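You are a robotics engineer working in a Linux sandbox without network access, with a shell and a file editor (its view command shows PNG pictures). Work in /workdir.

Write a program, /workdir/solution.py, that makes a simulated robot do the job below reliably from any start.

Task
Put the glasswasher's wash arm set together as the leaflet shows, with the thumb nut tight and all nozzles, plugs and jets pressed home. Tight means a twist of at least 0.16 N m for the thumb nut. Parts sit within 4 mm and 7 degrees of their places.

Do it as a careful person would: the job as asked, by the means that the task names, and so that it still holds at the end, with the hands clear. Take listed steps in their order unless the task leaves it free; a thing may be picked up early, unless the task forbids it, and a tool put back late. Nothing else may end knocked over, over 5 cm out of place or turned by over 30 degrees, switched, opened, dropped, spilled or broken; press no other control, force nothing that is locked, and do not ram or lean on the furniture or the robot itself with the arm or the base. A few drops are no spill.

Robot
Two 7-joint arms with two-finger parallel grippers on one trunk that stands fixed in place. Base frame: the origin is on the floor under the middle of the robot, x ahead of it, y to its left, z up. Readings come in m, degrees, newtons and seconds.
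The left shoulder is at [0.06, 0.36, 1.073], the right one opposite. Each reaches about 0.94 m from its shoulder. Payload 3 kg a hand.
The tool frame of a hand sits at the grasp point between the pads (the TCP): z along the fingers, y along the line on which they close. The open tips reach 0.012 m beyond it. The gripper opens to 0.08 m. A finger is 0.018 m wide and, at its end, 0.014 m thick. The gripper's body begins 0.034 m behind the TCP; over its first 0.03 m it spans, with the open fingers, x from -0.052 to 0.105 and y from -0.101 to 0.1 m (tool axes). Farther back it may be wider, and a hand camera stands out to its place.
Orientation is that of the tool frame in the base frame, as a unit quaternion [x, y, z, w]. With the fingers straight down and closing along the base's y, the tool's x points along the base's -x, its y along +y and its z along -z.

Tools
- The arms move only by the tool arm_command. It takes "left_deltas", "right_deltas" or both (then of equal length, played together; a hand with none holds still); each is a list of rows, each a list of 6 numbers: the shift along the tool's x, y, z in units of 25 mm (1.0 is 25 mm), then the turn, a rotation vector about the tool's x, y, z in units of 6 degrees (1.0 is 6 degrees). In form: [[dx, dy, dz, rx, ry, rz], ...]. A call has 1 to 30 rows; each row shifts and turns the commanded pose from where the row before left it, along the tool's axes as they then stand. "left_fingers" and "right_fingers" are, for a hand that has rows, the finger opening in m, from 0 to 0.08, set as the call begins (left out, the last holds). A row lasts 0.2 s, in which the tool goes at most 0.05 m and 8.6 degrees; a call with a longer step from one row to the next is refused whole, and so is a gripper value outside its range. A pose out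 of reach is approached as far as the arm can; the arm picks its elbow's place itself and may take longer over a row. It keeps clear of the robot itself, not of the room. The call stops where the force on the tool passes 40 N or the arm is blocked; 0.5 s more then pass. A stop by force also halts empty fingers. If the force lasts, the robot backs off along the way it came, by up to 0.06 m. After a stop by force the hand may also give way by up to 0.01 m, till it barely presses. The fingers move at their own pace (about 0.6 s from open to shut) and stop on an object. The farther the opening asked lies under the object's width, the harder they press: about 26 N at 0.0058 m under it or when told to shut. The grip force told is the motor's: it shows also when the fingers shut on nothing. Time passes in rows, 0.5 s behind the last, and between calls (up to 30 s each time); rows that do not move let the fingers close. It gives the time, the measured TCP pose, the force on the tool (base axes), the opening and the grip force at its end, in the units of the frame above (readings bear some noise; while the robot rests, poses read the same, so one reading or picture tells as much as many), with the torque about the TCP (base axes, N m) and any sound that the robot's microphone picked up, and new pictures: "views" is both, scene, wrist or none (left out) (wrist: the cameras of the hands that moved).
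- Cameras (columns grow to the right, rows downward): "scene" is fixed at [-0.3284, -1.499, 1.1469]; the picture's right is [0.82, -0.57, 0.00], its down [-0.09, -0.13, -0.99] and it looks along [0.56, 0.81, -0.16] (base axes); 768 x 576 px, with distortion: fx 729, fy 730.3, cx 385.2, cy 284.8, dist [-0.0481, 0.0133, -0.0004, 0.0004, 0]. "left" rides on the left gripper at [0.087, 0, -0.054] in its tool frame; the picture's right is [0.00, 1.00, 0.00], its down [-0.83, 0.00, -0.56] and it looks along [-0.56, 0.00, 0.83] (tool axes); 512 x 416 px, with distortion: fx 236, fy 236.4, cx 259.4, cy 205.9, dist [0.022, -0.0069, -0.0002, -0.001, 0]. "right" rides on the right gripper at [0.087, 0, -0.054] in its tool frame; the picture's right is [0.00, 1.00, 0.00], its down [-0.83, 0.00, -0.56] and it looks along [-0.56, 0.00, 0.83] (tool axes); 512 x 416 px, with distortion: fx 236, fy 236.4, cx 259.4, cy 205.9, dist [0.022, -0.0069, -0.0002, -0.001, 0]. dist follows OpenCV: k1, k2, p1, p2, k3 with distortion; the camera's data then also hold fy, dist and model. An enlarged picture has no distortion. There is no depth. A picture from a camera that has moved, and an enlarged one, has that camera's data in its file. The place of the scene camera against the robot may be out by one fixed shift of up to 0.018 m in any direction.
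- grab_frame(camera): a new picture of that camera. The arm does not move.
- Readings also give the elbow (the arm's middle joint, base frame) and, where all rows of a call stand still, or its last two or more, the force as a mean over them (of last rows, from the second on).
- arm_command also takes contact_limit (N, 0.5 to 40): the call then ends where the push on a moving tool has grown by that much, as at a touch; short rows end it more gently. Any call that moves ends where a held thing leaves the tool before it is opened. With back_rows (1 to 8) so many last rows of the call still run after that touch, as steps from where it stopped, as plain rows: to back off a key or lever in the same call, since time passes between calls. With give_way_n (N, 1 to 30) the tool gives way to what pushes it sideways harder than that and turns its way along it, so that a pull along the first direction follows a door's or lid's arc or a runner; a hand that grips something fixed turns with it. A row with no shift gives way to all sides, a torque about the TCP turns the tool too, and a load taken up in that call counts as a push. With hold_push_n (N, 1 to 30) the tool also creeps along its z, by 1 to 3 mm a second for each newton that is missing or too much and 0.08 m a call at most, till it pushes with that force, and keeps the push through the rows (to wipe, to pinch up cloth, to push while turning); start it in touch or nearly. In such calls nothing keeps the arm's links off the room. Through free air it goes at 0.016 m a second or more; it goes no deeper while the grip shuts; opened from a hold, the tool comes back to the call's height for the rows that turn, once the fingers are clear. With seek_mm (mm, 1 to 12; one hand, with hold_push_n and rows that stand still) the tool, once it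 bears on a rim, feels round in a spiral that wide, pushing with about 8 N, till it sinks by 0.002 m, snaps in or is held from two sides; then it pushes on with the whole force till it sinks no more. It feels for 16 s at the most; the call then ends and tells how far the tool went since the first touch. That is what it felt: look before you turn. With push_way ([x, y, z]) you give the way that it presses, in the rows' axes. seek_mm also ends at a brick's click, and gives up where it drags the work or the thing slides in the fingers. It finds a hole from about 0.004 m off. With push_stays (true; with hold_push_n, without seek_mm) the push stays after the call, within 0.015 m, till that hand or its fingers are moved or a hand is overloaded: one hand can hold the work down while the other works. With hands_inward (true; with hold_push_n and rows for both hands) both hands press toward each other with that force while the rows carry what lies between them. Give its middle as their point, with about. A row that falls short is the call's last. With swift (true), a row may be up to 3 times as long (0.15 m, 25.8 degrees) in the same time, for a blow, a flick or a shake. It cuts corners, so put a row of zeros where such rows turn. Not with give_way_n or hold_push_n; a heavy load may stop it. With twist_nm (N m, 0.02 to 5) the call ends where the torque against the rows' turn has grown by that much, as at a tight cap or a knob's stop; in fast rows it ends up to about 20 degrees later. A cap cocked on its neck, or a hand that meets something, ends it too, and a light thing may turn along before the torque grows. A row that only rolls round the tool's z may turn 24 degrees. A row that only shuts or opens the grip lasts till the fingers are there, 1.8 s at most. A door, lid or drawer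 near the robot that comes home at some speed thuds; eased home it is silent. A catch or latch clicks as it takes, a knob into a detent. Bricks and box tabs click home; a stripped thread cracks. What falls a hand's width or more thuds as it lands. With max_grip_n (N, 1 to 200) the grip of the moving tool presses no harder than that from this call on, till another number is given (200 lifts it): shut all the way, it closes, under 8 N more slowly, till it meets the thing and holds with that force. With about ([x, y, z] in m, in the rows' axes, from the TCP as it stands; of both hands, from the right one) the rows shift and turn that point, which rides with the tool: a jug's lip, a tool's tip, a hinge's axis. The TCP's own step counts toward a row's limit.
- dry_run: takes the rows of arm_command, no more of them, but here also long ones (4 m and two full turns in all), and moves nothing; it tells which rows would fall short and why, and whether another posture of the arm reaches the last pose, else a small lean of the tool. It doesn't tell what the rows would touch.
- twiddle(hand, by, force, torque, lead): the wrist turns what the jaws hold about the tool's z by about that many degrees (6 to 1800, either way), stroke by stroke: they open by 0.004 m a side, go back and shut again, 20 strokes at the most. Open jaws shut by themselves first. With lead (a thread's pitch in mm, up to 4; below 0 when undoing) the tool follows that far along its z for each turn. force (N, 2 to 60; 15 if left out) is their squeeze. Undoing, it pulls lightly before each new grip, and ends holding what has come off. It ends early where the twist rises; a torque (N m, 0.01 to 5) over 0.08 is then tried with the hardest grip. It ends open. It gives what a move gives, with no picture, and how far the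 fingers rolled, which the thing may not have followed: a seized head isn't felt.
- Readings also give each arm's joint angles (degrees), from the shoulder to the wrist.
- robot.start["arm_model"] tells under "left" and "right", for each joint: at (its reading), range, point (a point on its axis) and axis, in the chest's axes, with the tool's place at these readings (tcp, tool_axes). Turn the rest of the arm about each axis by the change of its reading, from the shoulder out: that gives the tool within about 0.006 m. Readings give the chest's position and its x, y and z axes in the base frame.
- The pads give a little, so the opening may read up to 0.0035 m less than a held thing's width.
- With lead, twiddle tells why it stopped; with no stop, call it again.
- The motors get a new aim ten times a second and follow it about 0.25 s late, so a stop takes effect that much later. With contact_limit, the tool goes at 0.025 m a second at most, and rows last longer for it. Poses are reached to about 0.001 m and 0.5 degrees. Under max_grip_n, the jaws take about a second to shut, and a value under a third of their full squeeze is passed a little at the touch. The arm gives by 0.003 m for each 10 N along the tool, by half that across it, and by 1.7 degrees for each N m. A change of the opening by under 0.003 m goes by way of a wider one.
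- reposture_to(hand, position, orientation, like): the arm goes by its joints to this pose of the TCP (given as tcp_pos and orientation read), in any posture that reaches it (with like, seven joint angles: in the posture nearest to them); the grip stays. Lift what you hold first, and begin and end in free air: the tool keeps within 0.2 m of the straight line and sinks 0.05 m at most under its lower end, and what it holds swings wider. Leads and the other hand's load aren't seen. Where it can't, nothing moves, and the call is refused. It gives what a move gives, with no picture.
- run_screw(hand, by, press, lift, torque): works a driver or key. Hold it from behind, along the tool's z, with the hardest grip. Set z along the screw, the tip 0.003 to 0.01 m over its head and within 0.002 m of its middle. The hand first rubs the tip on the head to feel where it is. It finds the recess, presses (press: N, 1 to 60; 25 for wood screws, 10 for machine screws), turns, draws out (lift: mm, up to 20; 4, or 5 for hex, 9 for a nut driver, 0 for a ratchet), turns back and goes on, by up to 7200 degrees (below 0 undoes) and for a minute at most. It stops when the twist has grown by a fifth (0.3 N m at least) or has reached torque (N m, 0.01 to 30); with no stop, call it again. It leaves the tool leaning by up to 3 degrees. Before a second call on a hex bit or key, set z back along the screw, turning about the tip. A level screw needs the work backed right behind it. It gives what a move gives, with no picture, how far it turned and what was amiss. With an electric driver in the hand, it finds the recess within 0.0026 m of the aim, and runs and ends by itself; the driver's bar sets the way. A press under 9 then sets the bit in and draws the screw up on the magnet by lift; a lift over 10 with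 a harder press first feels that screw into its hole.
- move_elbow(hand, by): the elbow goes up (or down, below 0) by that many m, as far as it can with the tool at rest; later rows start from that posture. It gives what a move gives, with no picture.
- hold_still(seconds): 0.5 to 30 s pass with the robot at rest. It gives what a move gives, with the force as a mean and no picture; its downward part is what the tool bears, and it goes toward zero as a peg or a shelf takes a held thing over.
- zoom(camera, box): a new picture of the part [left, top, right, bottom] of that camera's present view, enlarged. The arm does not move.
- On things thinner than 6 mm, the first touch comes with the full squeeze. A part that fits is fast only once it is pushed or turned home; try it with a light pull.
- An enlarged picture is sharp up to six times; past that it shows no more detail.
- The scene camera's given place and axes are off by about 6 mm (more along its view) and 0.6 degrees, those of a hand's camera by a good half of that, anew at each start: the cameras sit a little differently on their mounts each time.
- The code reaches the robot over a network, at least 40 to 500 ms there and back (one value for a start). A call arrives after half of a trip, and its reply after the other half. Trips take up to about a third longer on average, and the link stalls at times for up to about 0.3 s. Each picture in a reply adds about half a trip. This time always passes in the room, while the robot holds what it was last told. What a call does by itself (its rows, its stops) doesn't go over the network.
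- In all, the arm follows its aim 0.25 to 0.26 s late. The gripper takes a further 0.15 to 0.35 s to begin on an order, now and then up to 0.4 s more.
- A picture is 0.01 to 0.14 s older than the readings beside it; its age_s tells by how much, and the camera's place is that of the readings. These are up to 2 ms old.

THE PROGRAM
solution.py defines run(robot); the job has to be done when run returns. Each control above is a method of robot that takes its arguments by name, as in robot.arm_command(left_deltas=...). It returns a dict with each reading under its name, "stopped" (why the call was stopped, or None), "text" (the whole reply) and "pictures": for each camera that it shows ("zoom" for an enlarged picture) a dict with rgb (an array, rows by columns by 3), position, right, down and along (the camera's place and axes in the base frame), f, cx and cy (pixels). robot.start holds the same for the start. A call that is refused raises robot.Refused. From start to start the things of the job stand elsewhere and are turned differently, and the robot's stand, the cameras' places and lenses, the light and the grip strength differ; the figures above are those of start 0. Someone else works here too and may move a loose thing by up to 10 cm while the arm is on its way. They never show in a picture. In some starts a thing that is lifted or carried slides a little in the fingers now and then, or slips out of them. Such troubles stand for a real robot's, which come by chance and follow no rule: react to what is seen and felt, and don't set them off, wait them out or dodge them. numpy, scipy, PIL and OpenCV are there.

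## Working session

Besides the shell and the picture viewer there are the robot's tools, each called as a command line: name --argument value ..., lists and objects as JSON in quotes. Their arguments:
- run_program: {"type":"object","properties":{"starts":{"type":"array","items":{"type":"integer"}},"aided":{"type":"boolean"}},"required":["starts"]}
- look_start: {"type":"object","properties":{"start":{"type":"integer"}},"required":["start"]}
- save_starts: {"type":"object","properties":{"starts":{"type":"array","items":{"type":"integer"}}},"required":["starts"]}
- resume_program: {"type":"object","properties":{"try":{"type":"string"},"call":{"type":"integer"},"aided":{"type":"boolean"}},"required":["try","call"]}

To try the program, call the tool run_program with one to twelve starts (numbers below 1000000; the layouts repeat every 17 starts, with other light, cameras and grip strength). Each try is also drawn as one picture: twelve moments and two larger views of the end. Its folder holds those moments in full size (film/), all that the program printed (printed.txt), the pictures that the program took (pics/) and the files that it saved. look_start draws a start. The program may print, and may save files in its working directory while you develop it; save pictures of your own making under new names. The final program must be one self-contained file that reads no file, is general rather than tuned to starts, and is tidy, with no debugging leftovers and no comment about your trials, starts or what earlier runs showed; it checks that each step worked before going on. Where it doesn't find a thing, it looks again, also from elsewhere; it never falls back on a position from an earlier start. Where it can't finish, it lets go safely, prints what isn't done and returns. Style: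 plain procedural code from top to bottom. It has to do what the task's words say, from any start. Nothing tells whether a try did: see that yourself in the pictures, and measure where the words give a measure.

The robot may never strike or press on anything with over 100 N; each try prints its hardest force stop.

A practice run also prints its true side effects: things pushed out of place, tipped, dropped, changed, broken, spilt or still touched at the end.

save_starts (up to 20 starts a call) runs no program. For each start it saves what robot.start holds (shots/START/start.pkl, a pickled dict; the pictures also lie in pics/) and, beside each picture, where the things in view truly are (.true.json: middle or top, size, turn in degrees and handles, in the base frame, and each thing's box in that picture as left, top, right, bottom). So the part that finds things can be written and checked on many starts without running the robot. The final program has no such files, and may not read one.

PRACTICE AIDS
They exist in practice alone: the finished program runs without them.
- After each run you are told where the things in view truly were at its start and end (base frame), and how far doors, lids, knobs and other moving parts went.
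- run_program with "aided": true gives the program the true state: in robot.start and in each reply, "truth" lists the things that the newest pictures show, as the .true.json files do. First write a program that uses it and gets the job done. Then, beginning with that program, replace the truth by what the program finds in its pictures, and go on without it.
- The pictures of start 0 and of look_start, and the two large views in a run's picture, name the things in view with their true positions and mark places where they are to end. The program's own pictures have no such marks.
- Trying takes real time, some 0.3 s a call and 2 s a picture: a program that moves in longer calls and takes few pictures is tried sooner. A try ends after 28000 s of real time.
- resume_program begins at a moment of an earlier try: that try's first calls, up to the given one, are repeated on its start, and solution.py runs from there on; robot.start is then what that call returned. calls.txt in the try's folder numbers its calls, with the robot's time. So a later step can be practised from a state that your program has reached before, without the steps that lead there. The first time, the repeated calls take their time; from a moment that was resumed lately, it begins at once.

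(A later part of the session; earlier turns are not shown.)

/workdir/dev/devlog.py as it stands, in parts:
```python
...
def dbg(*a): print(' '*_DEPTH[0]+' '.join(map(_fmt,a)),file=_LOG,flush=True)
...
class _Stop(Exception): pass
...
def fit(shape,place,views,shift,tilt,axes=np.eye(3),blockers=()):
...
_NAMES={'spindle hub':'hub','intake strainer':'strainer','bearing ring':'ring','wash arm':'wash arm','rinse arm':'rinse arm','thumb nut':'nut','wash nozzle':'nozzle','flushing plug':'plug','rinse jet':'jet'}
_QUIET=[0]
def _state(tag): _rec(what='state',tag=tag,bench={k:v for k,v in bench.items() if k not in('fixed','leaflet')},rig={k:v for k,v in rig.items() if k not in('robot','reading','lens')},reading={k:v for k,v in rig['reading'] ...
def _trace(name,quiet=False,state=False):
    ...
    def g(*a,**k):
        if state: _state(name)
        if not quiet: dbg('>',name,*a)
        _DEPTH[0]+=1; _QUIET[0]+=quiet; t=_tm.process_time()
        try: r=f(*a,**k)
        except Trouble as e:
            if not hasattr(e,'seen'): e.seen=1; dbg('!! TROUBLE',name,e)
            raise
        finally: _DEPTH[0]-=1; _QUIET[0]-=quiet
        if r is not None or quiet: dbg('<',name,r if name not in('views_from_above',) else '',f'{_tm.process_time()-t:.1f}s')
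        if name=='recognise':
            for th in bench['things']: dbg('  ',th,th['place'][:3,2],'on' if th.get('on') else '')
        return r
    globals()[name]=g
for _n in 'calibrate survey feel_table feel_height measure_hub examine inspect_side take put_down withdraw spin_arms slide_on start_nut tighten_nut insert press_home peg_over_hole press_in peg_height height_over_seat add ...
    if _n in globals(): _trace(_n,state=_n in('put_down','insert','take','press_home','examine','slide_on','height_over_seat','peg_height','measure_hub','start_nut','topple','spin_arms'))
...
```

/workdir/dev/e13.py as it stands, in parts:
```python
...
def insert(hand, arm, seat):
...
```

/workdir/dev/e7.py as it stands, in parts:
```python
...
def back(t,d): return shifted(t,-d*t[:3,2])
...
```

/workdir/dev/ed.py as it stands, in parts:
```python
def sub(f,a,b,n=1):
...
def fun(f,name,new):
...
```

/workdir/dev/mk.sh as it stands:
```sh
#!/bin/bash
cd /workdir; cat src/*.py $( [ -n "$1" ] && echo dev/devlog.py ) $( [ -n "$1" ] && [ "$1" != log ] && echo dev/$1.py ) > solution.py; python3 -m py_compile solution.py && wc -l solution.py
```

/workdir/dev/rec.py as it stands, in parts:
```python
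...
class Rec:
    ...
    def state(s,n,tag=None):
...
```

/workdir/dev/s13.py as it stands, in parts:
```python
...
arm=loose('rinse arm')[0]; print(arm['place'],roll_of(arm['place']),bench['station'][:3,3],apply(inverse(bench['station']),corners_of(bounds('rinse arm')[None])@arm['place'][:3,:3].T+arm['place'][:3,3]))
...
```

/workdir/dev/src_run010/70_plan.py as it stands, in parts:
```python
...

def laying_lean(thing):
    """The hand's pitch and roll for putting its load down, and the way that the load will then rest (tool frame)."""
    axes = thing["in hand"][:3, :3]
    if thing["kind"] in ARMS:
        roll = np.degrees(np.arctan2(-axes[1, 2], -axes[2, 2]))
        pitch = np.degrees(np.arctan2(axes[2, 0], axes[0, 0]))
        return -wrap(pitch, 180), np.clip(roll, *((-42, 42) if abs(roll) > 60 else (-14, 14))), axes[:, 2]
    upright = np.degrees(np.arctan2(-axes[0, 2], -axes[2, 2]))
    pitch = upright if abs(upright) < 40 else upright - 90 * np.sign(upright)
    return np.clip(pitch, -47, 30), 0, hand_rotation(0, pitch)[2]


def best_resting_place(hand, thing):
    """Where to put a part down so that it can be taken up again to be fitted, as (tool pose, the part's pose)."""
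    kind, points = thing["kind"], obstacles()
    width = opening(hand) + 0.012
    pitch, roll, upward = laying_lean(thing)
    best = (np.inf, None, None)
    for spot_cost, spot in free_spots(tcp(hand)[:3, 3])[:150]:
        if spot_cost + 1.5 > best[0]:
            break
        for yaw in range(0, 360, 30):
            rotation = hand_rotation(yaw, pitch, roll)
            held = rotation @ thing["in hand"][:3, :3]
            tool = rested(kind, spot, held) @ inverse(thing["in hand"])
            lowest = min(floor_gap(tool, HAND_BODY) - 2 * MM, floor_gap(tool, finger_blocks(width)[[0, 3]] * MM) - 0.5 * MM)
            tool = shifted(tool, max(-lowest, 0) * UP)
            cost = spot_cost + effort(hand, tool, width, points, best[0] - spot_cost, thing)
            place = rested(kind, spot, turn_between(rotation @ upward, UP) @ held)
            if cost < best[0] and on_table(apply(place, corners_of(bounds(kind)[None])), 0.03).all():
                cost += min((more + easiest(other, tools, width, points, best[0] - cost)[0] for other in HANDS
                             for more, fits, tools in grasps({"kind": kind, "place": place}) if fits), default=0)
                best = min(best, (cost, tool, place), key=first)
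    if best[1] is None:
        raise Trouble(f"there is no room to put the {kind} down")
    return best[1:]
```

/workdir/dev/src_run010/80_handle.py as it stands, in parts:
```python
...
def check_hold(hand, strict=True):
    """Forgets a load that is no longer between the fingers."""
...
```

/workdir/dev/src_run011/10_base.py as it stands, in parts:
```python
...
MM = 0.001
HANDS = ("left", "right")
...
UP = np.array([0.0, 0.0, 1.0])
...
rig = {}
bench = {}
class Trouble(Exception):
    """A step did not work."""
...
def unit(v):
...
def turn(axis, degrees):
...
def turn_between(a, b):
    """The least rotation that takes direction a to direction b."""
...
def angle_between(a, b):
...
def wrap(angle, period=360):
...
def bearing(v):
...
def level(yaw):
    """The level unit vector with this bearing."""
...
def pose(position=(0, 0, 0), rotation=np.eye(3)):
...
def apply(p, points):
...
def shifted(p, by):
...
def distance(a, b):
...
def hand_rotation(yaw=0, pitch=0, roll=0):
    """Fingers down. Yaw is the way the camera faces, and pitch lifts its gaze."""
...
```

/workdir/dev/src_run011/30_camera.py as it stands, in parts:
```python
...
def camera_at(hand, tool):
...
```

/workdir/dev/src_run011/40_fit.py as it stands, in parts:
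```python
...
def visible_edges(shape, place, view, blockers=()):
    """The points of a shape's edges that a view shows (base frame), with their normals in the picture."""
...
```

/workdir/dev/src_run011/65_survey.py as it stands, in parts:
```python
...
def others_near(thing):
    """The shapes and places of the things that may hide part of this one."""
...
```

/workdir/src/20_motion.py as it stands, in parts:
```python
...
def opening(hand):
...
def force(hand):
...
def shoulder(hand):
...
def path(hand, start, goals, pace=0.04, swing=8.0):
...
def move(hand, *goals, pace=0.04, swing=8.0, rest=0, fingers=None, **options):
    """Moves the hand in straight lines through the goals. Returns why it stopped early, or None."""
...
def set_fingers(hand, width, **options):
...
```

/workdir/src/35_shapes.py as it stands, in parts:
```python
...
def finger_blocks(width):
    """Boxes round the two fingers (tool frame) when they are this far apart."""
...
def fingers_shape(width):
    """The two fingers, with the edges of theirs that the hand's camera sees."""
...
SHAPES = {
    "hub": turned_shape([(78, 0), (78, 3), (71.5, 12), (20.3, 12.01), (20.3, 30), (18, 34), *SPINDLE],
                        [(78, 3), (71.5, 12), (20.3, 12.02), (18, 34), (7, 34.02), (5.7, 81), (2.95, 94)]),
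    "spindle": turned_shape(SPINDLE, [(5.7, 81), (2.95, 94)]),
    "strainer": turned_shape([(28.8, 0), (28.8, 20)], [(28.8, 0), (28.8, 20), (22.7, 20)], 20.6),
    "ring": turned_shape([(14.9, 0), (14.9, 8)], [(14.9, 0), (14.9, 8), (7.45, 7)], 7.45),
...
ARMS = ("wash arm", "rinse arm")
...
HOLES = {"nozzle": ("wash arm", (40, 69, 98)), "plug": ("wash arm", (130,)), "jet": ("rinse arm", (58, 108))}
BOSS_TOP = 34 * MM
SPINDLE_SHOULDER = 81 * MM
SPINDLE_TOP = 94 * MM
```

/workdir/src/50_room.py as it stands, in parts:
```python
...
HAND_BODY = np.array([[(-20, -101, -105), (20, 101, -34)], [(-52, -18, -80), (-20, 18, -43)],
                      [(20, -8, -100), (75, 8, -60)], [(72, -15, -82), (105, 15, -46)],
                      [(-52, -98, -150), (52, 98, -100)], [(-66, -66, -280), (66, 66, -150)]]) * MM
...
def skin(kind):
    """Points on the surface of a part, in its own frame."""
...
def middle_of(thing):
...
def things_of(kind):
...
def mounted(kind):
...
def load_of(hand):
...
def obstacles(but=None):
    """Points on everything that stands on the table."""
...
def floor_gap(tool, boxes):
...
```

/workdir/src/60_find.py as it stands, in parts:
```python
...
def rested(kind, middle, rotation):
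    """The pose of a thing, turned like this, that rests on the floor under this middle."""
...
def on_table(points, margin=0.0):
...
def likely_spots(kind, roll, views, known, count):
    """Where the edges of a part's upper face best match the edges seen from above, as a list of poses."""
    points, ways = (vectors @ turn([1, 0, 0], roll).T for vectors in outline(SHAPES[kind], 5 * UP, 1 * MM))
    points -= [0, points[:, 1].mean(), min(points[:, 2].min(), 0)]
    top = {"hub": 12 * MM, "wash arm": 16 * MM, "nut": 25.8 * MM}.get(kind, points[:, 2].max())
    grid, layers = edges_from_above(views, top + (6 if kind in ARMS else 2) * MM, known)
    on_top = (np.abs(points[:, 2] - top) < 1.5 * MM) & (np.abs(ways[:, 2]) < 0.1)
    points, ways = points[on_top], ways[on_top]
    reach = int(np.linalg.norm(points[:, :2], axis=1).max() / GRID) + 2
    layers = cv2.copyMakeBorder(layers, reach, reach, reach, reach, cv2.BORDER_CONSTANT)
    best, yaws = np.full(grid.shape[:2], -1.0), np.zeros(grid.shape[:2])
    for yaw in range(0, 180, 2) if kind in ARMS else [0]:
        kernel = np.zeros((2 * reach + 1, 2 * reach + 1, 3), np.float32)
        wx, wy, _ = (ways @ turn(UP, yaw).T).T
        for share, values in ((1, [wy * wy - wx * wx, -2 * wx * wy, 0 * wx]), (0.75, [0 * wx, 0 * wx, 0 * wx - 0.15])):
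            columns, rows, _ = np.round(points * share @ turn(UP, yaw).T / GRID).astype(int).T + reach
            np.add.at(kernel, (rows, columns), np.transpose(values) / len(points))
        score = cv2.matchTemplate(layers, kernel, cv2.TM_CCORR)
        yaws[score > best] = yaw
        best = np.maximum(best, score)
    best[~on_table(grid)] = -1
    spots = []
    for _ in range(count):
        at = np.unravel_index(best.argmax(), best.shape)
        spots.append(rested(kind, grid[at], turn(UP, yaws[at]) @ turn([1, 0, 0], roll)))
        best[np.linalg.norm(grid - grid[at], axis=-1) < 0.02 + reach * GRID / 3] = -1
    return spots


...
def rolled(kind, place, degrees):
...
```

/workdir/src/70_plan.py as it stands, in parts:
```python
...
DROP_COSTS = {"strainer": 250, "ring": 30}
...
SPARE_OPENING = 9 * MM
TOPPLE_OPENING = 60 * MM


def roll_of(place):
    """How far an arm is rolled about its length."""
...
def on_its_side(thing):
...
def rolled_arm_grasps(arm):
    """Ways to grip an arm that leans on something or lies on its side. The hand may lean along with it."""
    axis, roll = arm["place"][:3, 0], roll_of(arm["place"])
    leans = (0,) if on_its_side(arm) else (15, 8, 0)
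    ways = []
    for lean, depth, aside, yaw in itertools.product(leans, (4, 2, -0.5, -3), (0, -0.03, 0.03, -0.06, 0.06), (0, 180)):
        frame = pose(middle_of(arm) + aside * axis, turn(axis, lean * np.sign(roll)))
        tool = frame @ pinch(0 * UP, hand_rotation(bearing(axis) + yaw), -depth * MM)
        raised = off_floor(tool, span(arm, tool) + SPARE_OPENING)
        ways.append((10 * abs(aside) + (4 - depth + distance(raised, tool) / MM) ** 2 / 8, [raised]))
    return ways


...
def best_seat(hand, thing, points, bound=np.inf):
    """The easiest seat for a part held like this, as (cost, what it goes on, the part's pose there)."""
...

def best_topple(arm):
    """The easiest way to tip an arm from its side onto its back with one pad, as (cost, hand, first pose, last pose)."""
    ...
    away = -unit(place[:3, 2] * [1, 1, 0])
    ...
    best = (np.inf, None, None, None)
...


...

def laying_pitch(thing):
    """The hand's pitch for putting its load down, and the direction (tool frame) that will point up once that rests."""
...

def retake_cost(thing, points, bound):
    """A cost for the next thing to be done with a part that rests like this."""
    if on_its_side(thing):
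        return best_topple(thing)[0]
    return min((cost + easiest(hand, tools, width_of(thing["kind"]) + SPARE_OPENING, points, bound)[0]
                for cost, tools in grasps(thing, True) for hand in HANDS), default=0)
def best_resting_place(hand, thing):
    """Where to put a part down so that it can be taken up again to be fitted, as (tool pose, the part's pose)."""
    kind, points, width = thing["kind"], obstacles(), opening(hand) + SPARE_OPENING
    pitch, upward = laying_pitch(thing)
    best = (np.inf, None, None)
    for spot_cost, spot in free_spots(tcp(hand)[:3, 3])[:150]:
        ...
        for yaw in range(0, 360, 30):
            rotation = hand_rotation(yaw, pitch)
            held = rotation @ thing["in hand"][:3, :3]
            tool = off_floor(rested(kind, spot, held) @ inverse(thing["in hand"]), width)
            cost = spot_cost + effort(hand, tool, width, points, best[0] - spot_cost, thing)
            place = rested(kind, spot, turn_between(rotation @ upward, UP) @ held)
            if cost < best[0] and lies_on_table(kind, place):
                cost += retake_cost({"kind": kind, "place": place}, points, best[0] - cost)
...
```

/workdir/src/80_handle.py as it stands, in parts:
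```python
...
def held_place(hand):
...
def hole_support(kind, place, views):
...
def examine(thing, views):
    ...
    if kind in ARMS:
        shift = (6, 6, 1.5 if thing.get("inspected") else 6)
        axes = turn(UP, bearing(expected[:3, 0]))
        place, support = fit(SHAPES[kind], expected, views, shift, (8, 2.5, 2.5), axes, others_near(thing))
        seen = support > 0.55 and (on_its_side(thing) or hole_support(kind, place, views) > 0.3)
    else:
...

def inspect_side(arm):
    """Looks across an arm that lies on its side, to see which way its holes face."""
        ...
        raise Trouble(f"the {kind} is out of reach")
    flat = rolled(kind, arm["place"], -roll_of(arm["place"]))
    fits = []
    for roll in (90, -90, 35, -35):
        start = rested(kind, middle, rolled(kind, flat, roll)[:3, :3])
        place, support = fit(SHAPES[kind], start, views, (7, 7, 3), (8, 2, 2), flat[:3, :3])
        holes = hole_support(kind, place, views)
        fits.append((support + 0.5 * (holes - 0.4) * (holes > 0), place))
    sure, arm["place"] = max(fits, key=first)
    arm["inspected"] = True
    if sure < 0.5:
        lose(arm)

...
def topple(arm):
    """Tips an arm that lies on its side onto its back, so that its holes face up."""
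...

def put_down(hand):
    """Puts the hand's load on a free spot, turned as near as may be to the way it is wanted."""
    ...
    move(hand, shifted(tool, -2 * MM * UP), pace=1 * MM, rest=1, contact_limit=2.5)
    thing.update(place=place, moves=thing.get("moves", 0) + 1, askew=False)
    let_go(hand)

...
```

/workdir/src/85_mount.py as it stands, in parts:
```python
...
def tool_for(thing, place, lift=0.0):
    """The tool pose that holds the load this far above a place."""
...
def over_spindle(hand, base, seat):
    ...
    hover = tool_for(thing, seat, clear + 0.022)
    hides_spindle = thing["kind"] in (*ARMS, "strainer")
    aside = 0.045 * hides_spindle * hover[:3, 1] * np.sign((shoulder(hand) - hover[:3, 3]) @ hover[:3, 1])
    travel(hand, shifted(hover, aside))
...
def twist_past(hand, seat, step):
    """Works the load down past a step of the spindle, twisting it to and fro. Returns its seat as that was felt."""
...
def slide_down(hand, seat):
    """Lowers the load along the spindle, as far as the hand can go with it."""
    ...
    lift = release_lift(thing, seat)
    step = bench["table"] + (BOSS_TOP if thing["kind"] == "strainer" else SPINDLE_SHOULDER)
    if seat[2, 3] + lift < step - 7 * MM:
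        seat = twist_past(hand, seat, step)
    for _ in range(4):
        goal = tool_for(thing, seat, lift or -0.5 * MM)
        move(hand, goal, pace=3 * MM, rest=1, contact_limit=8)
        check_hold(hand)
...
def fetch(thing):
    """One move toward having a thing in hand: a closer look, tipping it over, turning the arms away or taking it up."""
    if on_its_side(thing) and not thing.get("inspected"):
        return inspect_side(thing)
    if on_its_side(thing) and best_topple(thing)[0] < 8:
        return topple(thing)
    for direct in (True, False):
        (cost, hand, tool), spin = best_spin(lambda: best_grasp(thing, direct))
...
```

```bash
cd /workdir/dev; cat > a.py <<'EOF'
from rec import *
R=Rec('015',30)
seen=set()
for f in R.fits:
    if f['who']=='inspect_side' and tuple(f['ids']) not in seen:
        seen.add(tuple(f['ids'])); R.state(f['n']); views=[R.view(i) for i in f['ids']]; kind='rinse arm'
        middle=middle_of(dict(kind=kind,place=f['start'])); flat=rolled(kind,f['start'],-90)
        tr=[x for x in R.views[f['ids'][-1]]['truth'] if x['name']==kind]
        out=[]
        for roll in (90,-90,35,-35):
            start=rested(kind,middle,rolled(kind,flat,roll)[:3,:3])
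            place,support=fit(SHAPES[kind],start,views,(16,22,3),(8,2,3),flat[:3,:3])
            holes=hole_support(kind,place,views)
            e=np.round((middle_of(dict(kind=kind,place=place))-tr[0]['centre'])*1000,1) if tr else None
            out.append(f"{support:.2f} h{holes:.2f} zx{place[0,2]:.1f} {e}")
        print(f['ids'],' | '.join(out))
# spindle visibility
def shown(hand,tool):
    thing=load_of(hand); hub=things_of('hub')[0]
    view=dict(rgb=np.zeros((416,512,3)),f=236.,middle=np.array([256,208.]),camera=camera_at(hand,tool))
    view['in front']=[(fingers_shape(opening(hand)),tool),(SHAPES[thing['kind']],tool@thing['in hand'])]
    return len(visible_edges(SHAPES['spindle'],hub['place'],view,others_near(hub))[0])
for run,s in (('015',18),('015',30),('011',6),('011',0),('011',2),('011',1)):
    try: R=Rec(run,s)
    except Exception as e: print(e); continue
    done=set()
    for st in R.states:
        if st['tag'] in('slide_on','start_nut'):
            R.state(st['n'],st['tag']); hand=[h for h in HANDS if load_of(h)][0]; thing=load_of(hand)
            key=(thing['kind'],len(mounted(thing['kind'])))
            if key in done: continue
            done.add(key)
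            c,base,seat=best_seat(hand,thing,obstacles())
            if seat is None: continue
            clear=bench['table']+SPINDLE_TOP-seat[2,3]; hover=tool_for(thing,seat,clear+0.022)
            side=hover[:3,1]*np.sign((shoulder(hand)-hover[:3,3])@hover[:3,1])
            print(run,s,key,'lean %.0f'%angle_between(thing['in hand'][:3,2],-UP),'hover',[shown(hand,shifted(hover,a*side)) for a in (0,0.045)],'low',shown(hand,shifted(hover,-0.014*UP)))
EOF
python3 a.py; ls ../runs | grep 011
```

```text
[53, 54] 0.51 h0.41 zx1.0 [-44.4 227.5   6.2] | 0.62 h0.31 zx-1.0 [-41.2 220.2  -1.4] | 0.47 h0.26 zx0.6 [-40.2 219.5   1.4] | 0.50 h0.24 zx-0.5 [-40.9 230.2   2.5]
[61, 62] 0.71 h0.31 zx1.0 [10.7 -7.4  1.3] | 0.66 h0.16 zx-1.0 [11.5  1.2  1.2] | 0.74 h0.33 zx0.6 [-15.6  -7.6   2.8] | 0.64 h0.15 zx-0.5 [-0.4 -0.3  0.8]
[73, 74] 0.90 h0.74 zx1.0 [-0.2  0.6 -0.5] | 0.84 h0.32 zx-1.0 [-0.2 -0.9 -0.5] | 0.69 h0.20 zx0.6 [ 2.7 -5.5 -1.4] | 0.61 h0.40 zx-0.5 [-7.6  2.  -0.8]
[82, 83] 0.87 h0.28 zx1.0 [ 0.5 -5.7 -0.5] | 0.84 h0.30 zx-1.0 [  0.5 -10.5  -0.5] | 0.73 h0.33 zx0.4 [ 3.  -3.5 -2.4] | 0.63 h0.21 zx-0.6 [-8.5  1.2  2. ]
[98, 99] 0.86 h0.43 zx1.0 [ 0.4 -5.1 -0.5] | 0.67 h0.35 zx-1.0 [ 1.6 -1.2 -0.6] | 0.74 h0.18 zx0.6 [ 2.7 -5.6 -2.3] | 0.70 h0.28 zx-0.6 [ 2.3  0.6 -1.7]
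[114, 115] 0.82 h0.32 zx1.0 [ 0.5  8.5 -0.6] | 0.81 h0.24 zx-1.0 [ 0.5  6.  -0.6] | 0.67 h0.17 zx0.6 [ 3.  -3.4 -1.2] | 0.73 h0.34 zx-0.6 [ 2.2 -2.6 -1.5]
[123, 124] 0.83 h0.35 zx1.0 [-0.3  3.7 -1.1] | 0.64 h0.29 zx-1.0 [ 1.1 -0.8 -1.2] | 0.67 h0.16 zx0.6 [ 2.2 -8.3 -1.6] | 0.72 h0.24 zx-0.6 [ 1.9  6.5 -2.5]
[132, 133] 0.59 h0.27 zx1.0 [-431.9 -842.1    5.5] | 0.58 h0.26 zx-1.0 [-431.9 -848.8    5.3] | 0.47 h0.24 zx0.4 [-432.1 -845.6    5.1] | 0.47 h0.21 zx-0.5 [-432.1 -842.8    7.5]
[140, 141] 0.79 h0.37 zx1.0 [ 1.6 -3.1 -4.4] | 0.84 h0.36 zx-1.0 [-0.4 -0.8 -0.9] | 0.67 h0.20 zx0.6 [ 2.1 -0.6 -1.5] | 0.59 h0.38 zx-0.5 [-7.9  0.8 -1.6]
015 18 ('strainer', 0) lean 48 hover [42, 2] low 42
015 30 ('strainer', 0) lean 48 hover [42, 5] low 42
015 30 ('ring', 0) lean 1 hover [48, 46] low 36
015 30 ('wash arm', 0) lean 0 hover [0, 44] low 0
011 6 ('strainer', 0) lean 24 hover [48, 47] low 34
011 6 ('ring', 0) lean 24 hover [48, 47] low 50
011 6 ('wash arm', 0) lean 1 hover [0, 39] low 0
011 6 ('rinse arm', 0) lean 1 hover [0, 35] low 0
011 6 ('ring', 1) lean 2 hover [33, 33] low 19
011 6 ('nut', 0) lean 1 hover [28, 30] low 20
[Errno 2] No such file or directory: '/workdir/runs/011_start0/rec.pkl'
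[Errno 2] No such file or directory: '/workdir/runs/011_start2/rec.pkl'
011 1 ('strainer', 0) lean 24 hover [48, 47] low 36
011 1 ('ring', 0) lean 24 hover [48, 47] low 50
011 1 ('wash arm', 0) lean 0 hover [0, 37] low 0
011 1 ('rinse arm', 0) lean 1 hover [0, 35] low 0
011 1 ('ring', 1) lean 0 hover [34, 34] low 22
011 1 ('nut', 0) lean 1 hover [29, 29] low 20
011_start1
011_start13
011_start14
011_start3
011_start5
011_start6
011_start8
```

```bash
cd /workdir/dev; cat > a.py <<'EOF'
from rec import *
import time
def side_fit(kind,place,views):
    middle=middle_of(dict(kind=kind,place=place)); flat=rolled(kind,place,-roll_of(place)); axes=flat[:3,:3]
    bar=dict(SHAPES[kind],rims=[]); holes=dict(SHAPES[kind],lines=[],rims=SHAPES[kind]['rims'][1:])
    starts=[rested(kind,middle+aside*axes[:,1],rolled(kind,flat,roll)[:3,:3]) for roll in (90,35,-35) for aside in (0,-0.013,0.013)]
    fits=[fit(bar,start,views,(7,7,3),(8,2,2),axes) for start in starts]
    print('  bar',[round(f[1],2) for f in fits])
    place,support=max(fits,key=second)
    fits=[fit(holes,rolled(kind,place,roll),views,(16,0.7,0.7),0,axes) for roll in (0,180)]
    return support,fits
for run,s in (('015',30),('011',13)):
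  R=Rec(run,s)
  seen=set()
  for f in R.fits:
    if f['who']=='inspect_side' and tuple(f['ids']) not in seen:
        seen.add(tuple(f['ids'])); R.state(f['n']); views=[R.view(i) for i in f['ids']]; kind='rinse arm'
        tr=[x for x in R.views[f['ids'][-1]]['truth'] if x['name']==kind]
        t=time.time(); support,fits=side_fit(kind,f['start'],views)
        print(f['ids'],f'{support:.2f}',[f"h{h:.2f} zx{p[0,2]:.1f} {np.round((middle_of(dict(kind=kind,place=p))-tr[0]['centre'])*1000,1) if tr else None}" for p,h in fits],round(time.time()-t,1))
EOF
python3 a.py; python3 rec.py 015 30 61,62,73,74,140,141 3 0.9 plain
```

```text
  bar [0.45, 0.44, 0.67, 0.58, 0.4, 0.58, 0.42, 0.47, 0.6]
[53, 54] 0.67 ['h0.39 zx1.0 [-41.3 228.8  -1.3]', 'h0.44 zx-1.0 [-41.4 227.8  -1.4]'] 1.2
  bar [0.9, 0.75, 0.78, 0.69, 0.74, 0.92, 0.86, 0.68, 0.78]
[61, 62] 0.92 ['h0.41 zx0.6 [-15.9  -8.3   2.8]', 'h0.00 zx-0.6 [-15.5  -0.2   2.8]'] 1.4
  bar [0.93, 0.64, 0.63, 0.87, 0.72, 0.68, 0.83, 0.64, 0.63]
[73, 74] 0.93 ['h0.76 zx1.0 [-0.   1.3 -0.5]', 'h0.38 zx-1.0 [-0.7 -8.9 -0.7]'] 1.7
  bar [0.66, 0.94, 0.39, 0.54, 0.81, 0.51, 0.72, 0.8, 0.55]
[82, 83] 0.94 ['h0.64 zx1.0 [ 0.7  0.9 -0.6]', 'h0.28 zx-1.0 [  0.3 -10.9  -0.6]'] 1.6
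  bar [0.95, 0.67, 0.68, 0.89, 0.81, 0.7, 0.86, 0.66, 0.65]
[98, 99] 0.95 ['h0.83 zx1.0 [ 0.6  1.3 -0.5]', 'h0.24 zx-1.0 [ 0.1 -0.  -0.7]'] 1.6
  bar [0.93, 0.65, 0.63, 0.83, 0.84, 0.65, 0.9, 0.66, 0.68]
[114, 115] 0.93 ['h0.74 zx1.0 [ 0.6  1.9 -0.6]', 'h0.21 zx-1.0 [  0.  -16.3  -0.6]'] 1.7
  bar [0.93, 0.72, 0.77, 0.84, 0.79, 0.68, 0.92, 0.66, 0.56]
[123, 124] 0.93 ['h0.77 zx1.0 [-0.1  1.  -1.1]', 'h0.32 zx-1.0 [-0.6 -2.8 -1.3]'] 2.1
  bar [0.47, 0.41, 0.64, 0.42, 0.43, 0.56, 0.55, 0.43, 0.61]
[132, 133] 0.64 ['h0.29 zx1.0 [-431.7 -842.1    5.2]', 'h0.35 zx-1.0 [-431.9 -835.1    5. ]'] 2.2
  bar [0.94, 0.71, 0.78, 0.83, 0.77, 0.75, 0.91, 0.72, 0.71]
[140, 141] 0.94 ['h0.68 zx1.0 [-0.2  1.3 -0.9]', 'h0.20 zx-1.0 [-0.6 -0.9 -1. ]'] 2.4
  bar [0.92, 0.78, 0.71, 0.79, 0.74, 0.73, 0.79, 0.64, 0.81]
[32, 33] 0.92 ['h0.33 zx1.0 [0.4 7.  1.3]', 'h0.72 zx-1.0 [ 0.  -1.   1.6]'] 1.7
```

View /workdir/pics/s.png

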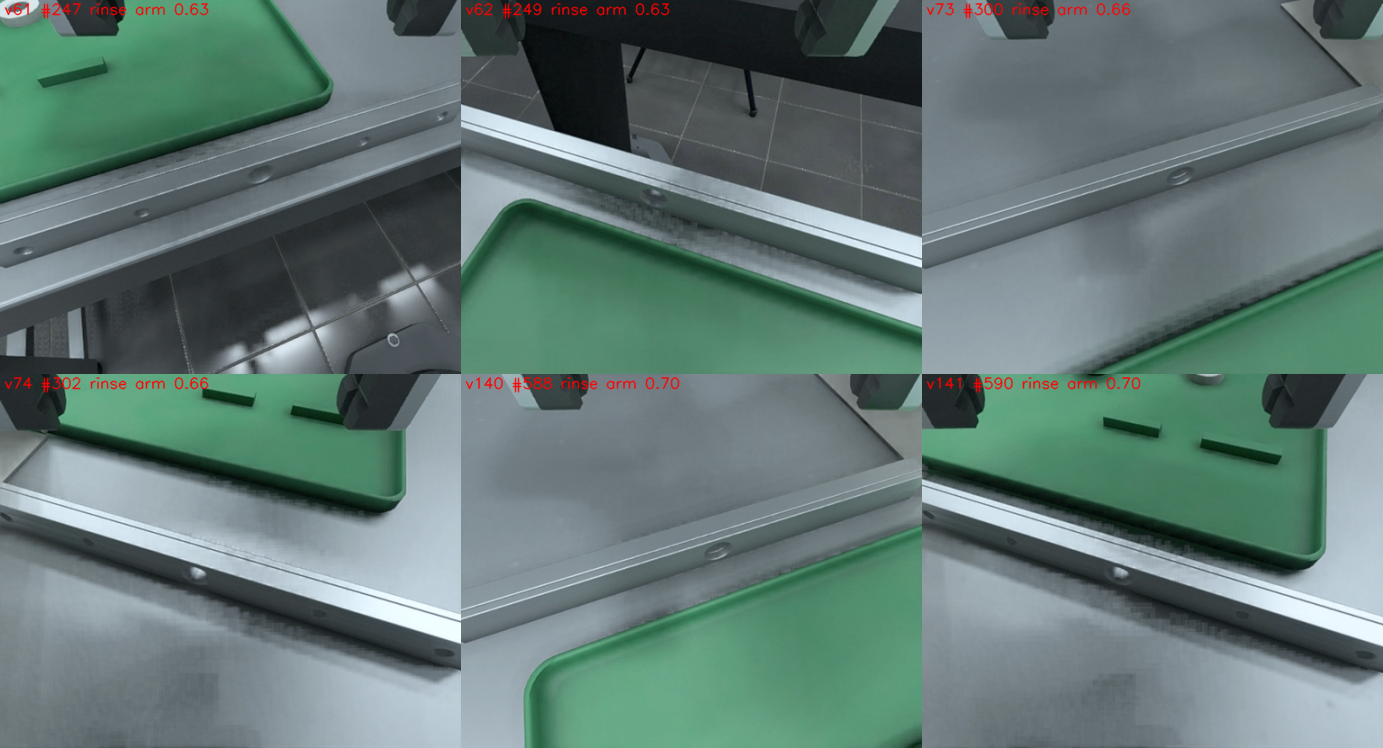

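```bash
cd /workdir/dev; cat ed.py; cat > /tmp/x.py <<'EOF'
import sys; sys.path.insert(0,'/workdir/dev')
from ed import *
sub('85','''    hides_spindle = thing["kind"] in (*ARMS, "strainer")
''','''    hides_spindle = thing["kind"] in ARMS or (thing["kind"] == "strainer" and angle_between(hover[:3, 2], -UP) < 20)
''')
fun('85','twist_past','''def work_past(hand, seat, shoulder_height):
    """Eases the load down past a shoulder of the spindle, twisting it if need be. Returns its seat as that was felt."""
    thing = load_of(hand)
    for offset in (0 * UP, *(1.5 * MM * level(yaw) for yaw in (0, 120, 240))):
        felt, height = shifted(seat, offset), shoulder_height + 6 * MM
        for twist_by in (0, 0, 7):
            heights = np.arange(height, shoulder_height - 4 * MM, -0.6 * MM) - seat[2, 3]
            twists = twist_by * np.sin(np.linspace(0, np.pi * (len(heights) // 4), len(heights)))
            tools = [tool_for(thing, felt @ pose(rotation=turn(UP, a)), z) for z, a in zip(heights, twists)]
            if move(hand, *tools, pace=4 * MM, contact_limit=4):
                felt = pose([*(held_place(hand)[:2, 3] + force(hand)[:2] * 0.12 * MM), seat[2, 3]], seat[:3, :3])
            check_hold(hand)
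            height = held_place(hand)[2, 3]
            if height < shoulder_height - 0.8 * MM:
                return felt
    raise Trouble(f"the {thing['kind']} caught on the spindle")
''')
sub('85','''    step = bench["table"] + (BOSS_TOP if thing["kind"] == "strainer" else SPINDLE_SHOULDER)
    if seat[2, 3] + lift < step - 7 * MM:
        seat = twist_past(hand, seat, step)
''','''    shoulder_height = bench["table"] + (BOSS_SHOULDER if thing["kind"] == "strainer" else SPINDLE_SHOULDER)
    if seat[2, 3] + lift < shoulder_height - 4 * MM:
        seat = work_past(hand, seat, shoulder_height)
''')
sub('85','move(hand, goal, pace=3 * MM, rest=1, contact_limit=8)','move(hand, goal, pace=3 * MM, rest=1, contact_limit=9)')
sub('35','''BOSS_TOP = 34 * MM
SPINDLE_SHOULDER = 81 * MM''','''BOSS_SHOULDER = 30 * MM
SPINDLE_SHOULDER = 79 * MM''')
sub('85','''    if on_its_side(thing) and best_topple(thing)[0] < 8:
        return topple(thing)
''','')
sub('85','a closer look, tipping it over, turning the arms away or taking it up','a closer look, turning the arms away or taking it up')
fun('70','best_topple','')
fun('80','topple','')
sub('70','TOPPLE_OPENING = 60 * MM\n','TIPPING_ROLL = 29\n')
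sub('70','''    leans = (0,) if on_its_side(arm) else (15, 8, 0)
    ways = []
    for lean, depth, aside, yaw in itertools.product(leans, (4, 2, -0.5, -3), (0, -0.03, 0.03, -0.06, 0.06), (0, 180)):
''','''    leans, depths = ((0,), (-3,)) if on_its_side(arm) else ((15, 8, 0), (4, 2, -0.5, -3))
    ways = []
    for lean, depth, aside, yaw in itertools.product(leans, depths, (0, -0.03, 0.03, -0.06, 0.06), (0, 180)):
''')
sub('70','(4 - depth + distance(raised, tool) / MM) ** 2 / 8','(depths[0] - depth + distance(raised, tool) / MM) ** 2 / 8')
fun('70','laying_pitch','''def laying_lean(thing):
    """The hand's pitch and roll for putting its load down, and what will point up (tool frame) once that rests.

    An arm that is held on its side is set down so far rolled that it can be eased over onto its back.
    """
    axes = thing["in hand"][:3, :3]
    if thing["kind"] in ARMS:
        roll = -TIPPING_ROLL * np.sign(axes[1, 2]) * (abs(axes[1, 2]) > 0.82)
        return -wrap(np.degrees(np.arctan2(axes[2, 0], axes[0, 0])), 180), roll, axes[:, 2]
    upright = np.degrees(np.arctan2(-axes[0, 2], -axes[2, 2])) if abs(axes[1, 2]) < 0.7 else 0
    pitch = upright if -52 < upright < 34 or thing["kind"] in DROP_COSTS else upright - 90 * np.sign(upright)
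    pitch = np.clip(pitch, -47, 30)
    return pitch, 0, hand_rotation(0, pitch)[2]
''')
sub('70','''    """A cost for the next thing to be done with a part that rests like this."""
    if on_its_side(thing):
        return best_topple(thing)[0]
''','''    """A cost for taking up again a part that rests like this."""
''')
sub('70','''    pitch, upward = laying_pitch(thing)
''','''    pitch, roll, upward = laying_lean(thing)
''')
sub('70','''            rotation = hand_rotation(yaw, pitch)
            held =''','''            rotation = hand_rotation(yaw, pitch, roll)
            held =''')
sub('70','''            place = rested(kind, spot, turn_between(rotation @ upward, UP) @ held)
''','''            middle = spot + 0.012 * np.sign(roll) * unit(rotation[:, 1] * [1, 1, 0])
            place = rested(kind, middle, turn_between(rotation @ upward, UP) @ held)
''')
sub('80','''def put_down(hand):''','''def ease_over(hand):
    """Lets an arm that stands tilted on its edge sink onto its back between the loosened fingers."""
    away = -unit(held_place(hand)[:3, 2] * [1, 1, 0])
    set_fingers(hand, opening(hand) + 6 * MM)
    move(hand, shifted(rig["aim"][hand], 8 * MM * away + 1 * MM * UP), pace=1 * MM, rest=1, contact_limit=6)
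    move(hand, shifted(rig["aim"][hand], 10 * MM * away + 8 * MM * UP), pace=2 * MM, fingers=0.03, contact_limit=6)


def put_down(hand):''')
sub('80','''    thing.update(place=place, moves=thing.get("moves", 0) + 1, askew=False)
''','''    if laying_lean(thing)[1]:
        ease_over(hand)
    thing.update(place=place, moves=thing.get("moves", 0) + 1, askew=False, inspected=False)
''')
sub('80','''        shift = (6, 6, 1.5 if thing.get("inspected") else 6)
        axes = turn(UP, bearing(expected[:3, 0]))
        place, support = fit(SHAPES[kind], expected, views, shift, (8, 2.5, 2.5), axes, others_near(thing))
''','''        spreads = ((2, 1.5, 1), 1.5) if thing.get("inspected") else (6, (8, 2.5, 2.5))
        axes = turn(UP, bearing(expected[:3, 0]))
        place, support = fit(SHAPES[kind], expected, views, *spreads, axes, others_near(thing))
''')
sub('80','''def inspect_side(arm):''','''def fit_side(arm, views):
    """How sure it is that views from the side show a rolled arm, and its pose. Only its upper face has blind holes."""
    kind, middle = arm["kind"], middle_of(arm)
    bar, holes = dict(SHAPES[kind], rims=[]), dict(SHAPES[kind], lines=[], rims=SHAPES[kind]["rims"][1:])
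    flat = rolled(kind, arm["place"], -roll_of(arm["place"]))
    fits = []
    for roll, aside in itertools.product((90, 35, -35), (0, -0.013, 0.013)):
        start = rested(kind, middle + aside * flat[:3, 1], rolled(kind, flat, roll)[:3, :3])
        place, support = fit(bar, start, views, (7, 7, 3), (8, 2, 2), flat[:3, :3])
        for flip in (0, 180) if roll == 90 else (0,):
            placed, seen = fit(holes, rolled(kind, place, flip), views, (16, 0.7, 0.7), 0, flat[:3, :3])
            fits.append((support + (seen - 0.45) * (seen > 0), placed))
    return max(fits, key=first)


def inspect_side(arm):''')
sub('80','''    flat = rolled(kind, arm["place"], -roll_of(arm["place"]))
    fits = []
    for roll in (90, -90, 35, -35):
        start = rested(kind, middle, rolled(kind, flat, roll)[:3, :3])
        place, support = fit(SHAPES[kind], start, views, (7, 7, 3), (8, 2, 2), flat[:3, :3])
        holes = hole_support(kind, place, views)
        fits.append((support + 0.5 * (holes - 0.4) * (holes > 0), place))
    sure, arm["place"] = max(fits, key=first)
    arm["inspected"] = True
    if sure < 0.5:
''','''    sure, arm["place"] = fit_side(arm, views)
    arm["inspected"] = True
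    if sure < 0.8:
''')
sub('60','best[~on_table(grid)] = -1','best[~on_table(grid, 0.014)] = -1')
EOF
python3 /tmp/x.py; cd ..; sed -i 's/topple twist_past unwind/ease_over work_past unwind/' dev/devlog.py; grep -n "topple\|laying_pitch\|twist_past" src/*.py dev/p2.py dev/s13.py | cut -c1-160; dev/mk.sh e13;  python3 dev/und.py | grep -v "unused local" | cut -c1-200; grep -n -B3 -A3 "^def lies_on_table\|^def clamped" src/70_plan.py src/80_handle.py | cut -c1-120
```

```text
def sub(f,a,b,n=1):
    p='/workdir/src/'+f+'.py' if '/' not in f else f
    import glob
    if '/' not in f: p=glob.glob('/workdir/src/'+f+'*.py')[0]
    s=open(p).read(); assert s.count(a)==n,(f,s.count(a),a); open(p,'w').write(s.replace(a,b))
def fun(f,name,new):
    import glob,re
    p=glob.glob('/workdir/src/'+f+'*.py')[0]; s=open(p).read()
    m=re.search(r'^def '+name+r'\(.*?(?=^\S|\Z)',s,re.S|re.M); assert m,name
    old=m.group(0); tail=old[len(old.rstrip('\n')):]
    open(p,'w').write(s[:m.start()]+(new.strip('\n')+tail if new.strip() else '')+s[m.end():])
dev/p2.py:18:                c,h,a,e=best_topple(thing); o+=f' | topple {c:.1f} {h}'; odd=True
dev/s13.py:4:print(best_topple(arm)[:2]); pts=obstacles(but=arm)
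2373 solution.py
unused []
long [(360, 124), (371, 123), (374, 132), (554, 125), (778, 123), (952, 126), (1196, 124), (1238, 122), (1432, 122), (1787, 124), (1980, 126), (2186, 152), (2205, 130), (2207, 152), (2210, 225), (2217
src/70_plan.py-218-    return best, chosen
src/70_plan.py-219-
src/70_plan.py-220-
src/70_plan.py:221:def lies_on_table(kind, place):
src/70_plan.py-222-    return on_table(apply(place, corners_of(bounds(kind)[None])), 0.025).all()
src/70_plan.py-223-
src/70_plan.py-224-
--
src/80_handle.py-96-    fail_at(hand, tool, "the fingers met something on their way down")
src/80_handle.py-97-
src/80_handle.py-98-
src/80_handle.py:99:def clamped(thing, tool):
src/80_handle.py-100-    """Where the flat pads bring a thing as they shut: midway between them, with its axis along the
src/80_handle.py-101-    across, middle = tool[:3, 1], middle_of(thing)
src/80_handle.py-102-    axis = thing["place"][:3, 0 if thing["kind"] in ARMS else 2]
```

```bash
cd /workdir/dev; sed -i "18s/.*/                odd=True/" p2.py; sed -n 14,22p p2.py; cat > a.py <<'EOF'
from rec import *
import off,time
R=Rec('015',30)
st=[x for x in R.states if x['tag']=='put_down' and any(t.get('held') and t['kind']=='rinse arm' for t in x['bench']['things'])][0]
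R.state(st['n'],'put_down'); thing=load_of('left'); print(laying_lean(thing))
t=time.time(); tool,place=best_resting_place('left',thing); print(time.time()-t)
print(np.round(tool,3),np.round(place,3)); held=tool@thing['in hand']
print('arm low',(apply(held,skin('rinse arm'))[:,2].min()-bench['table'])*1000,'body',floor_gap(tool,HAND_BODY)*1000,'fingers',floor_gap(tool,finger_blocks(opening('left')+.006)*MM)*1000,'roll',roll_of(held),middle_of(dict(kind='rinse arm',place=held)),middle_of(dict(kind='rinse arm',place=place)),held[:3,2])
seen=set()
for f in R.fits:
    if f['who']=='inspect_side' and tuple(f['ids']) not in seen:
        seen.add(tuple(f['ids'])); R.state(f['n']); views=[R.view(i) for i in f['ids']]; kind='rinse arm'
        tr=[x for x in R.views[f['ids'][-1]]['truth'] if x['name']==kind]
        t=time.time(); s,p=fit_side(dict(kind=kind,place=f['start']),views)
        print(f['ids'],f"{s:.2f} zx{p[0,2]:.1f} {np.round((middle_of(dict(kind=kind,place=p))-tr[0]['centre'])*1000,1) if tr else None}",round(time.time()-t,1))
# work_past with a fake robot
st=[x for x in R.states if x['tag']=='slide_on' and any(t.get('held') and t['kind']=='ring' for t in x['bench']['things'])][0]
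R.state(st['n'],'slide_on'); thing=load_of('left'); c,base,seat=best_seat('left',thing,obstacles())
def fake(hand,*goals,**k):
    print('move',len(goals),np.round(goals[0][:3,3]*1000,1),np.round(goals[-1][:3,3]*1000,1),k); 
    g=shifted(goals[-1],[0,0,0.005]) if len(goals)>1 and fake.n<4 else goals[-1]; fake.n+=1
    rig['reading'][hand+'_tcp_pos']=g[:3,3]; rig['reading'][hand+'_orientation']=Rotation.from_matrix(g[:3,:3]).as_quat(); rig['aim'][hand]=g
    return 'x' if fake.n<5 else None
fake.n=0; off.move=fake; slide_down('left',seat)
EOF
python3 a.py
```

```text
        thing=next_part(kind); o=f'{kind:9s}'; odd=False
        for rnd in range(5):
            t0=time.time()
            if on_its_side(thing):
                odd=True
                if c<8:
                    pl=thing['place']; thing['place']=rested(kind,middle_of(thing)-.018*pl[:3,2],rolled(kind,pl,-roll_of(pl))[:3,:3]); continue
            for direct in (True,False):
                (cost,hand,tool),spin=best_spin(lambda:best_grasp(thing,direct))
(np.float64(0.0845538761628859), np.float64(29.0), array([ 0.003, -1.   , -0.008]))
2.0210862159729004
[[-0.5   -0.757  0.421  0.797]
 [-0.866  0.438 -0.241  0.477]
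 [-0.001 -0.485 -0.875  0.766]
 [ 0.     0.     0.     1.   ]] [[-0.502  0.865  0.     0.794]
 [-0.865 -0.502 -0.     0.481]
 [-0.     0.     1.     0.74 ]
 [ 0.     0.     0.     1.   ]]
arm low 0.0 body 6.758511842108184 fingers 3.387035442013131 roll -60.55122664176292 [0.804 0.475 0.753] [0.794 0.481 0.747] [ 0.752 -0.439  0.492]
[53, 54] 0.67 zx-1.0 [-41.4 227.8  -1.4] 3.3
[61, 62] 1.13 zx-1.0 [-0.1 -0.2 -0.6] 3.0
[73, 74] 1.24 zx1.0 [-0.   1.3 -0.5] 2.5
[82, 83] 1.14 zx1.0 [ 0.7  0.9 -0.6] 2.3
[98, 99] 1.33 zx1.0 [ 0.6  1.3 -0.5] 2.3
[114, 115] 1.22 zx1.0 [ 0.6  1.9 -0.6] 2.8
[123, 124] 1.25 zx1.0 [-0.1  1.  -1.1] 2.3
[132, 133] 0.53 zx-1.0 [-431.9 -835.1    5. ] 3.1
[140, 141] 1.16 zx1.0 [-0.2  1.3 -0.9] 2.1
move 17 [605.6 103.  838.9] [605.6 103.  829.3] {'pace': 0.004, 'contact_limit': 4}
move 9 [605.6 103.1 834.3] [605.6 103.1 829.5] {'pace': 0.004, 'contact_limit': 4}
move 10 [605.7 103.1 834.5] [605.7 103.1 829.1] {'pace': 0.004, 'contact_limit': 4}
move 17 [607.1 103.  838.9] [607.1 103.  829.3] {'pace': 0.004, 'contact_limit': 4}
move 9 [607.1 103.1 834.3] [607.1 103.1 829.5] {'pace': 0.004, 'contact_limit': 4}
move 1 [607.1 103.1 803.9] [607.1 103.1 803.9] {'pace': 0.003, 'rest': 1, 'contact_limit': 9}
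```

```bash
cd /workdir; python3 - <<'EOF'
p='dev/devlog.py'; s=open(p).read()
s=s.replace("""            if not hasattr(e,'seen'): e.seen=1; dbg('!! TROUBLE',name,e)
""","""            if not hasattr(e,'seen'):
                e.seen=1; dbg('!! TROUBLE',name,e); _TR.append((str(e),sum(bool(t.get('home')) for t in bench['things'])))
                if _SAME and _TR.count(_TR[-1])>=_SAME and not _OVER: _OVER.append(1); raise _Stop()
""").replace("_QUIET=[0]\n","_QUIET=[0]; _TR=[]; _SAME=4\n")
open(p,'w').write(s)
EOF
python3 - <<'EOF'
p='/workdir/dev/p2.py'; s=open(p).read()
a=s.index("            if on_its_side(thing):"); b=s.index("            for direct in")
open(p,'w').write(s[:a]+s[b:])
EOF
dev/mk.sh e13; cd dev; python3 p2.py 13 | cut -c1-260
```

```text
2375 solution.py
== start 13 [0.607 0.1   0.74 ]
rinse arm | lyi I 0.0 left spin0 tw-31 lean0 0.0s -> down tw-140 lean29 [0.56 0.41 0.74] 0.2s | upr D 0.1 left spin0 tw40 lean0 0.0s -> 0.1 spin0 tw-62 lean0 0.0s route 0.5s yaw-135
nozzle    | lyi D 7.3 right spin0 tw-31 lean27 0.2s -> 1.7 spin0 tw41 lean63 0.0s route 1.0s
   total 13s
```

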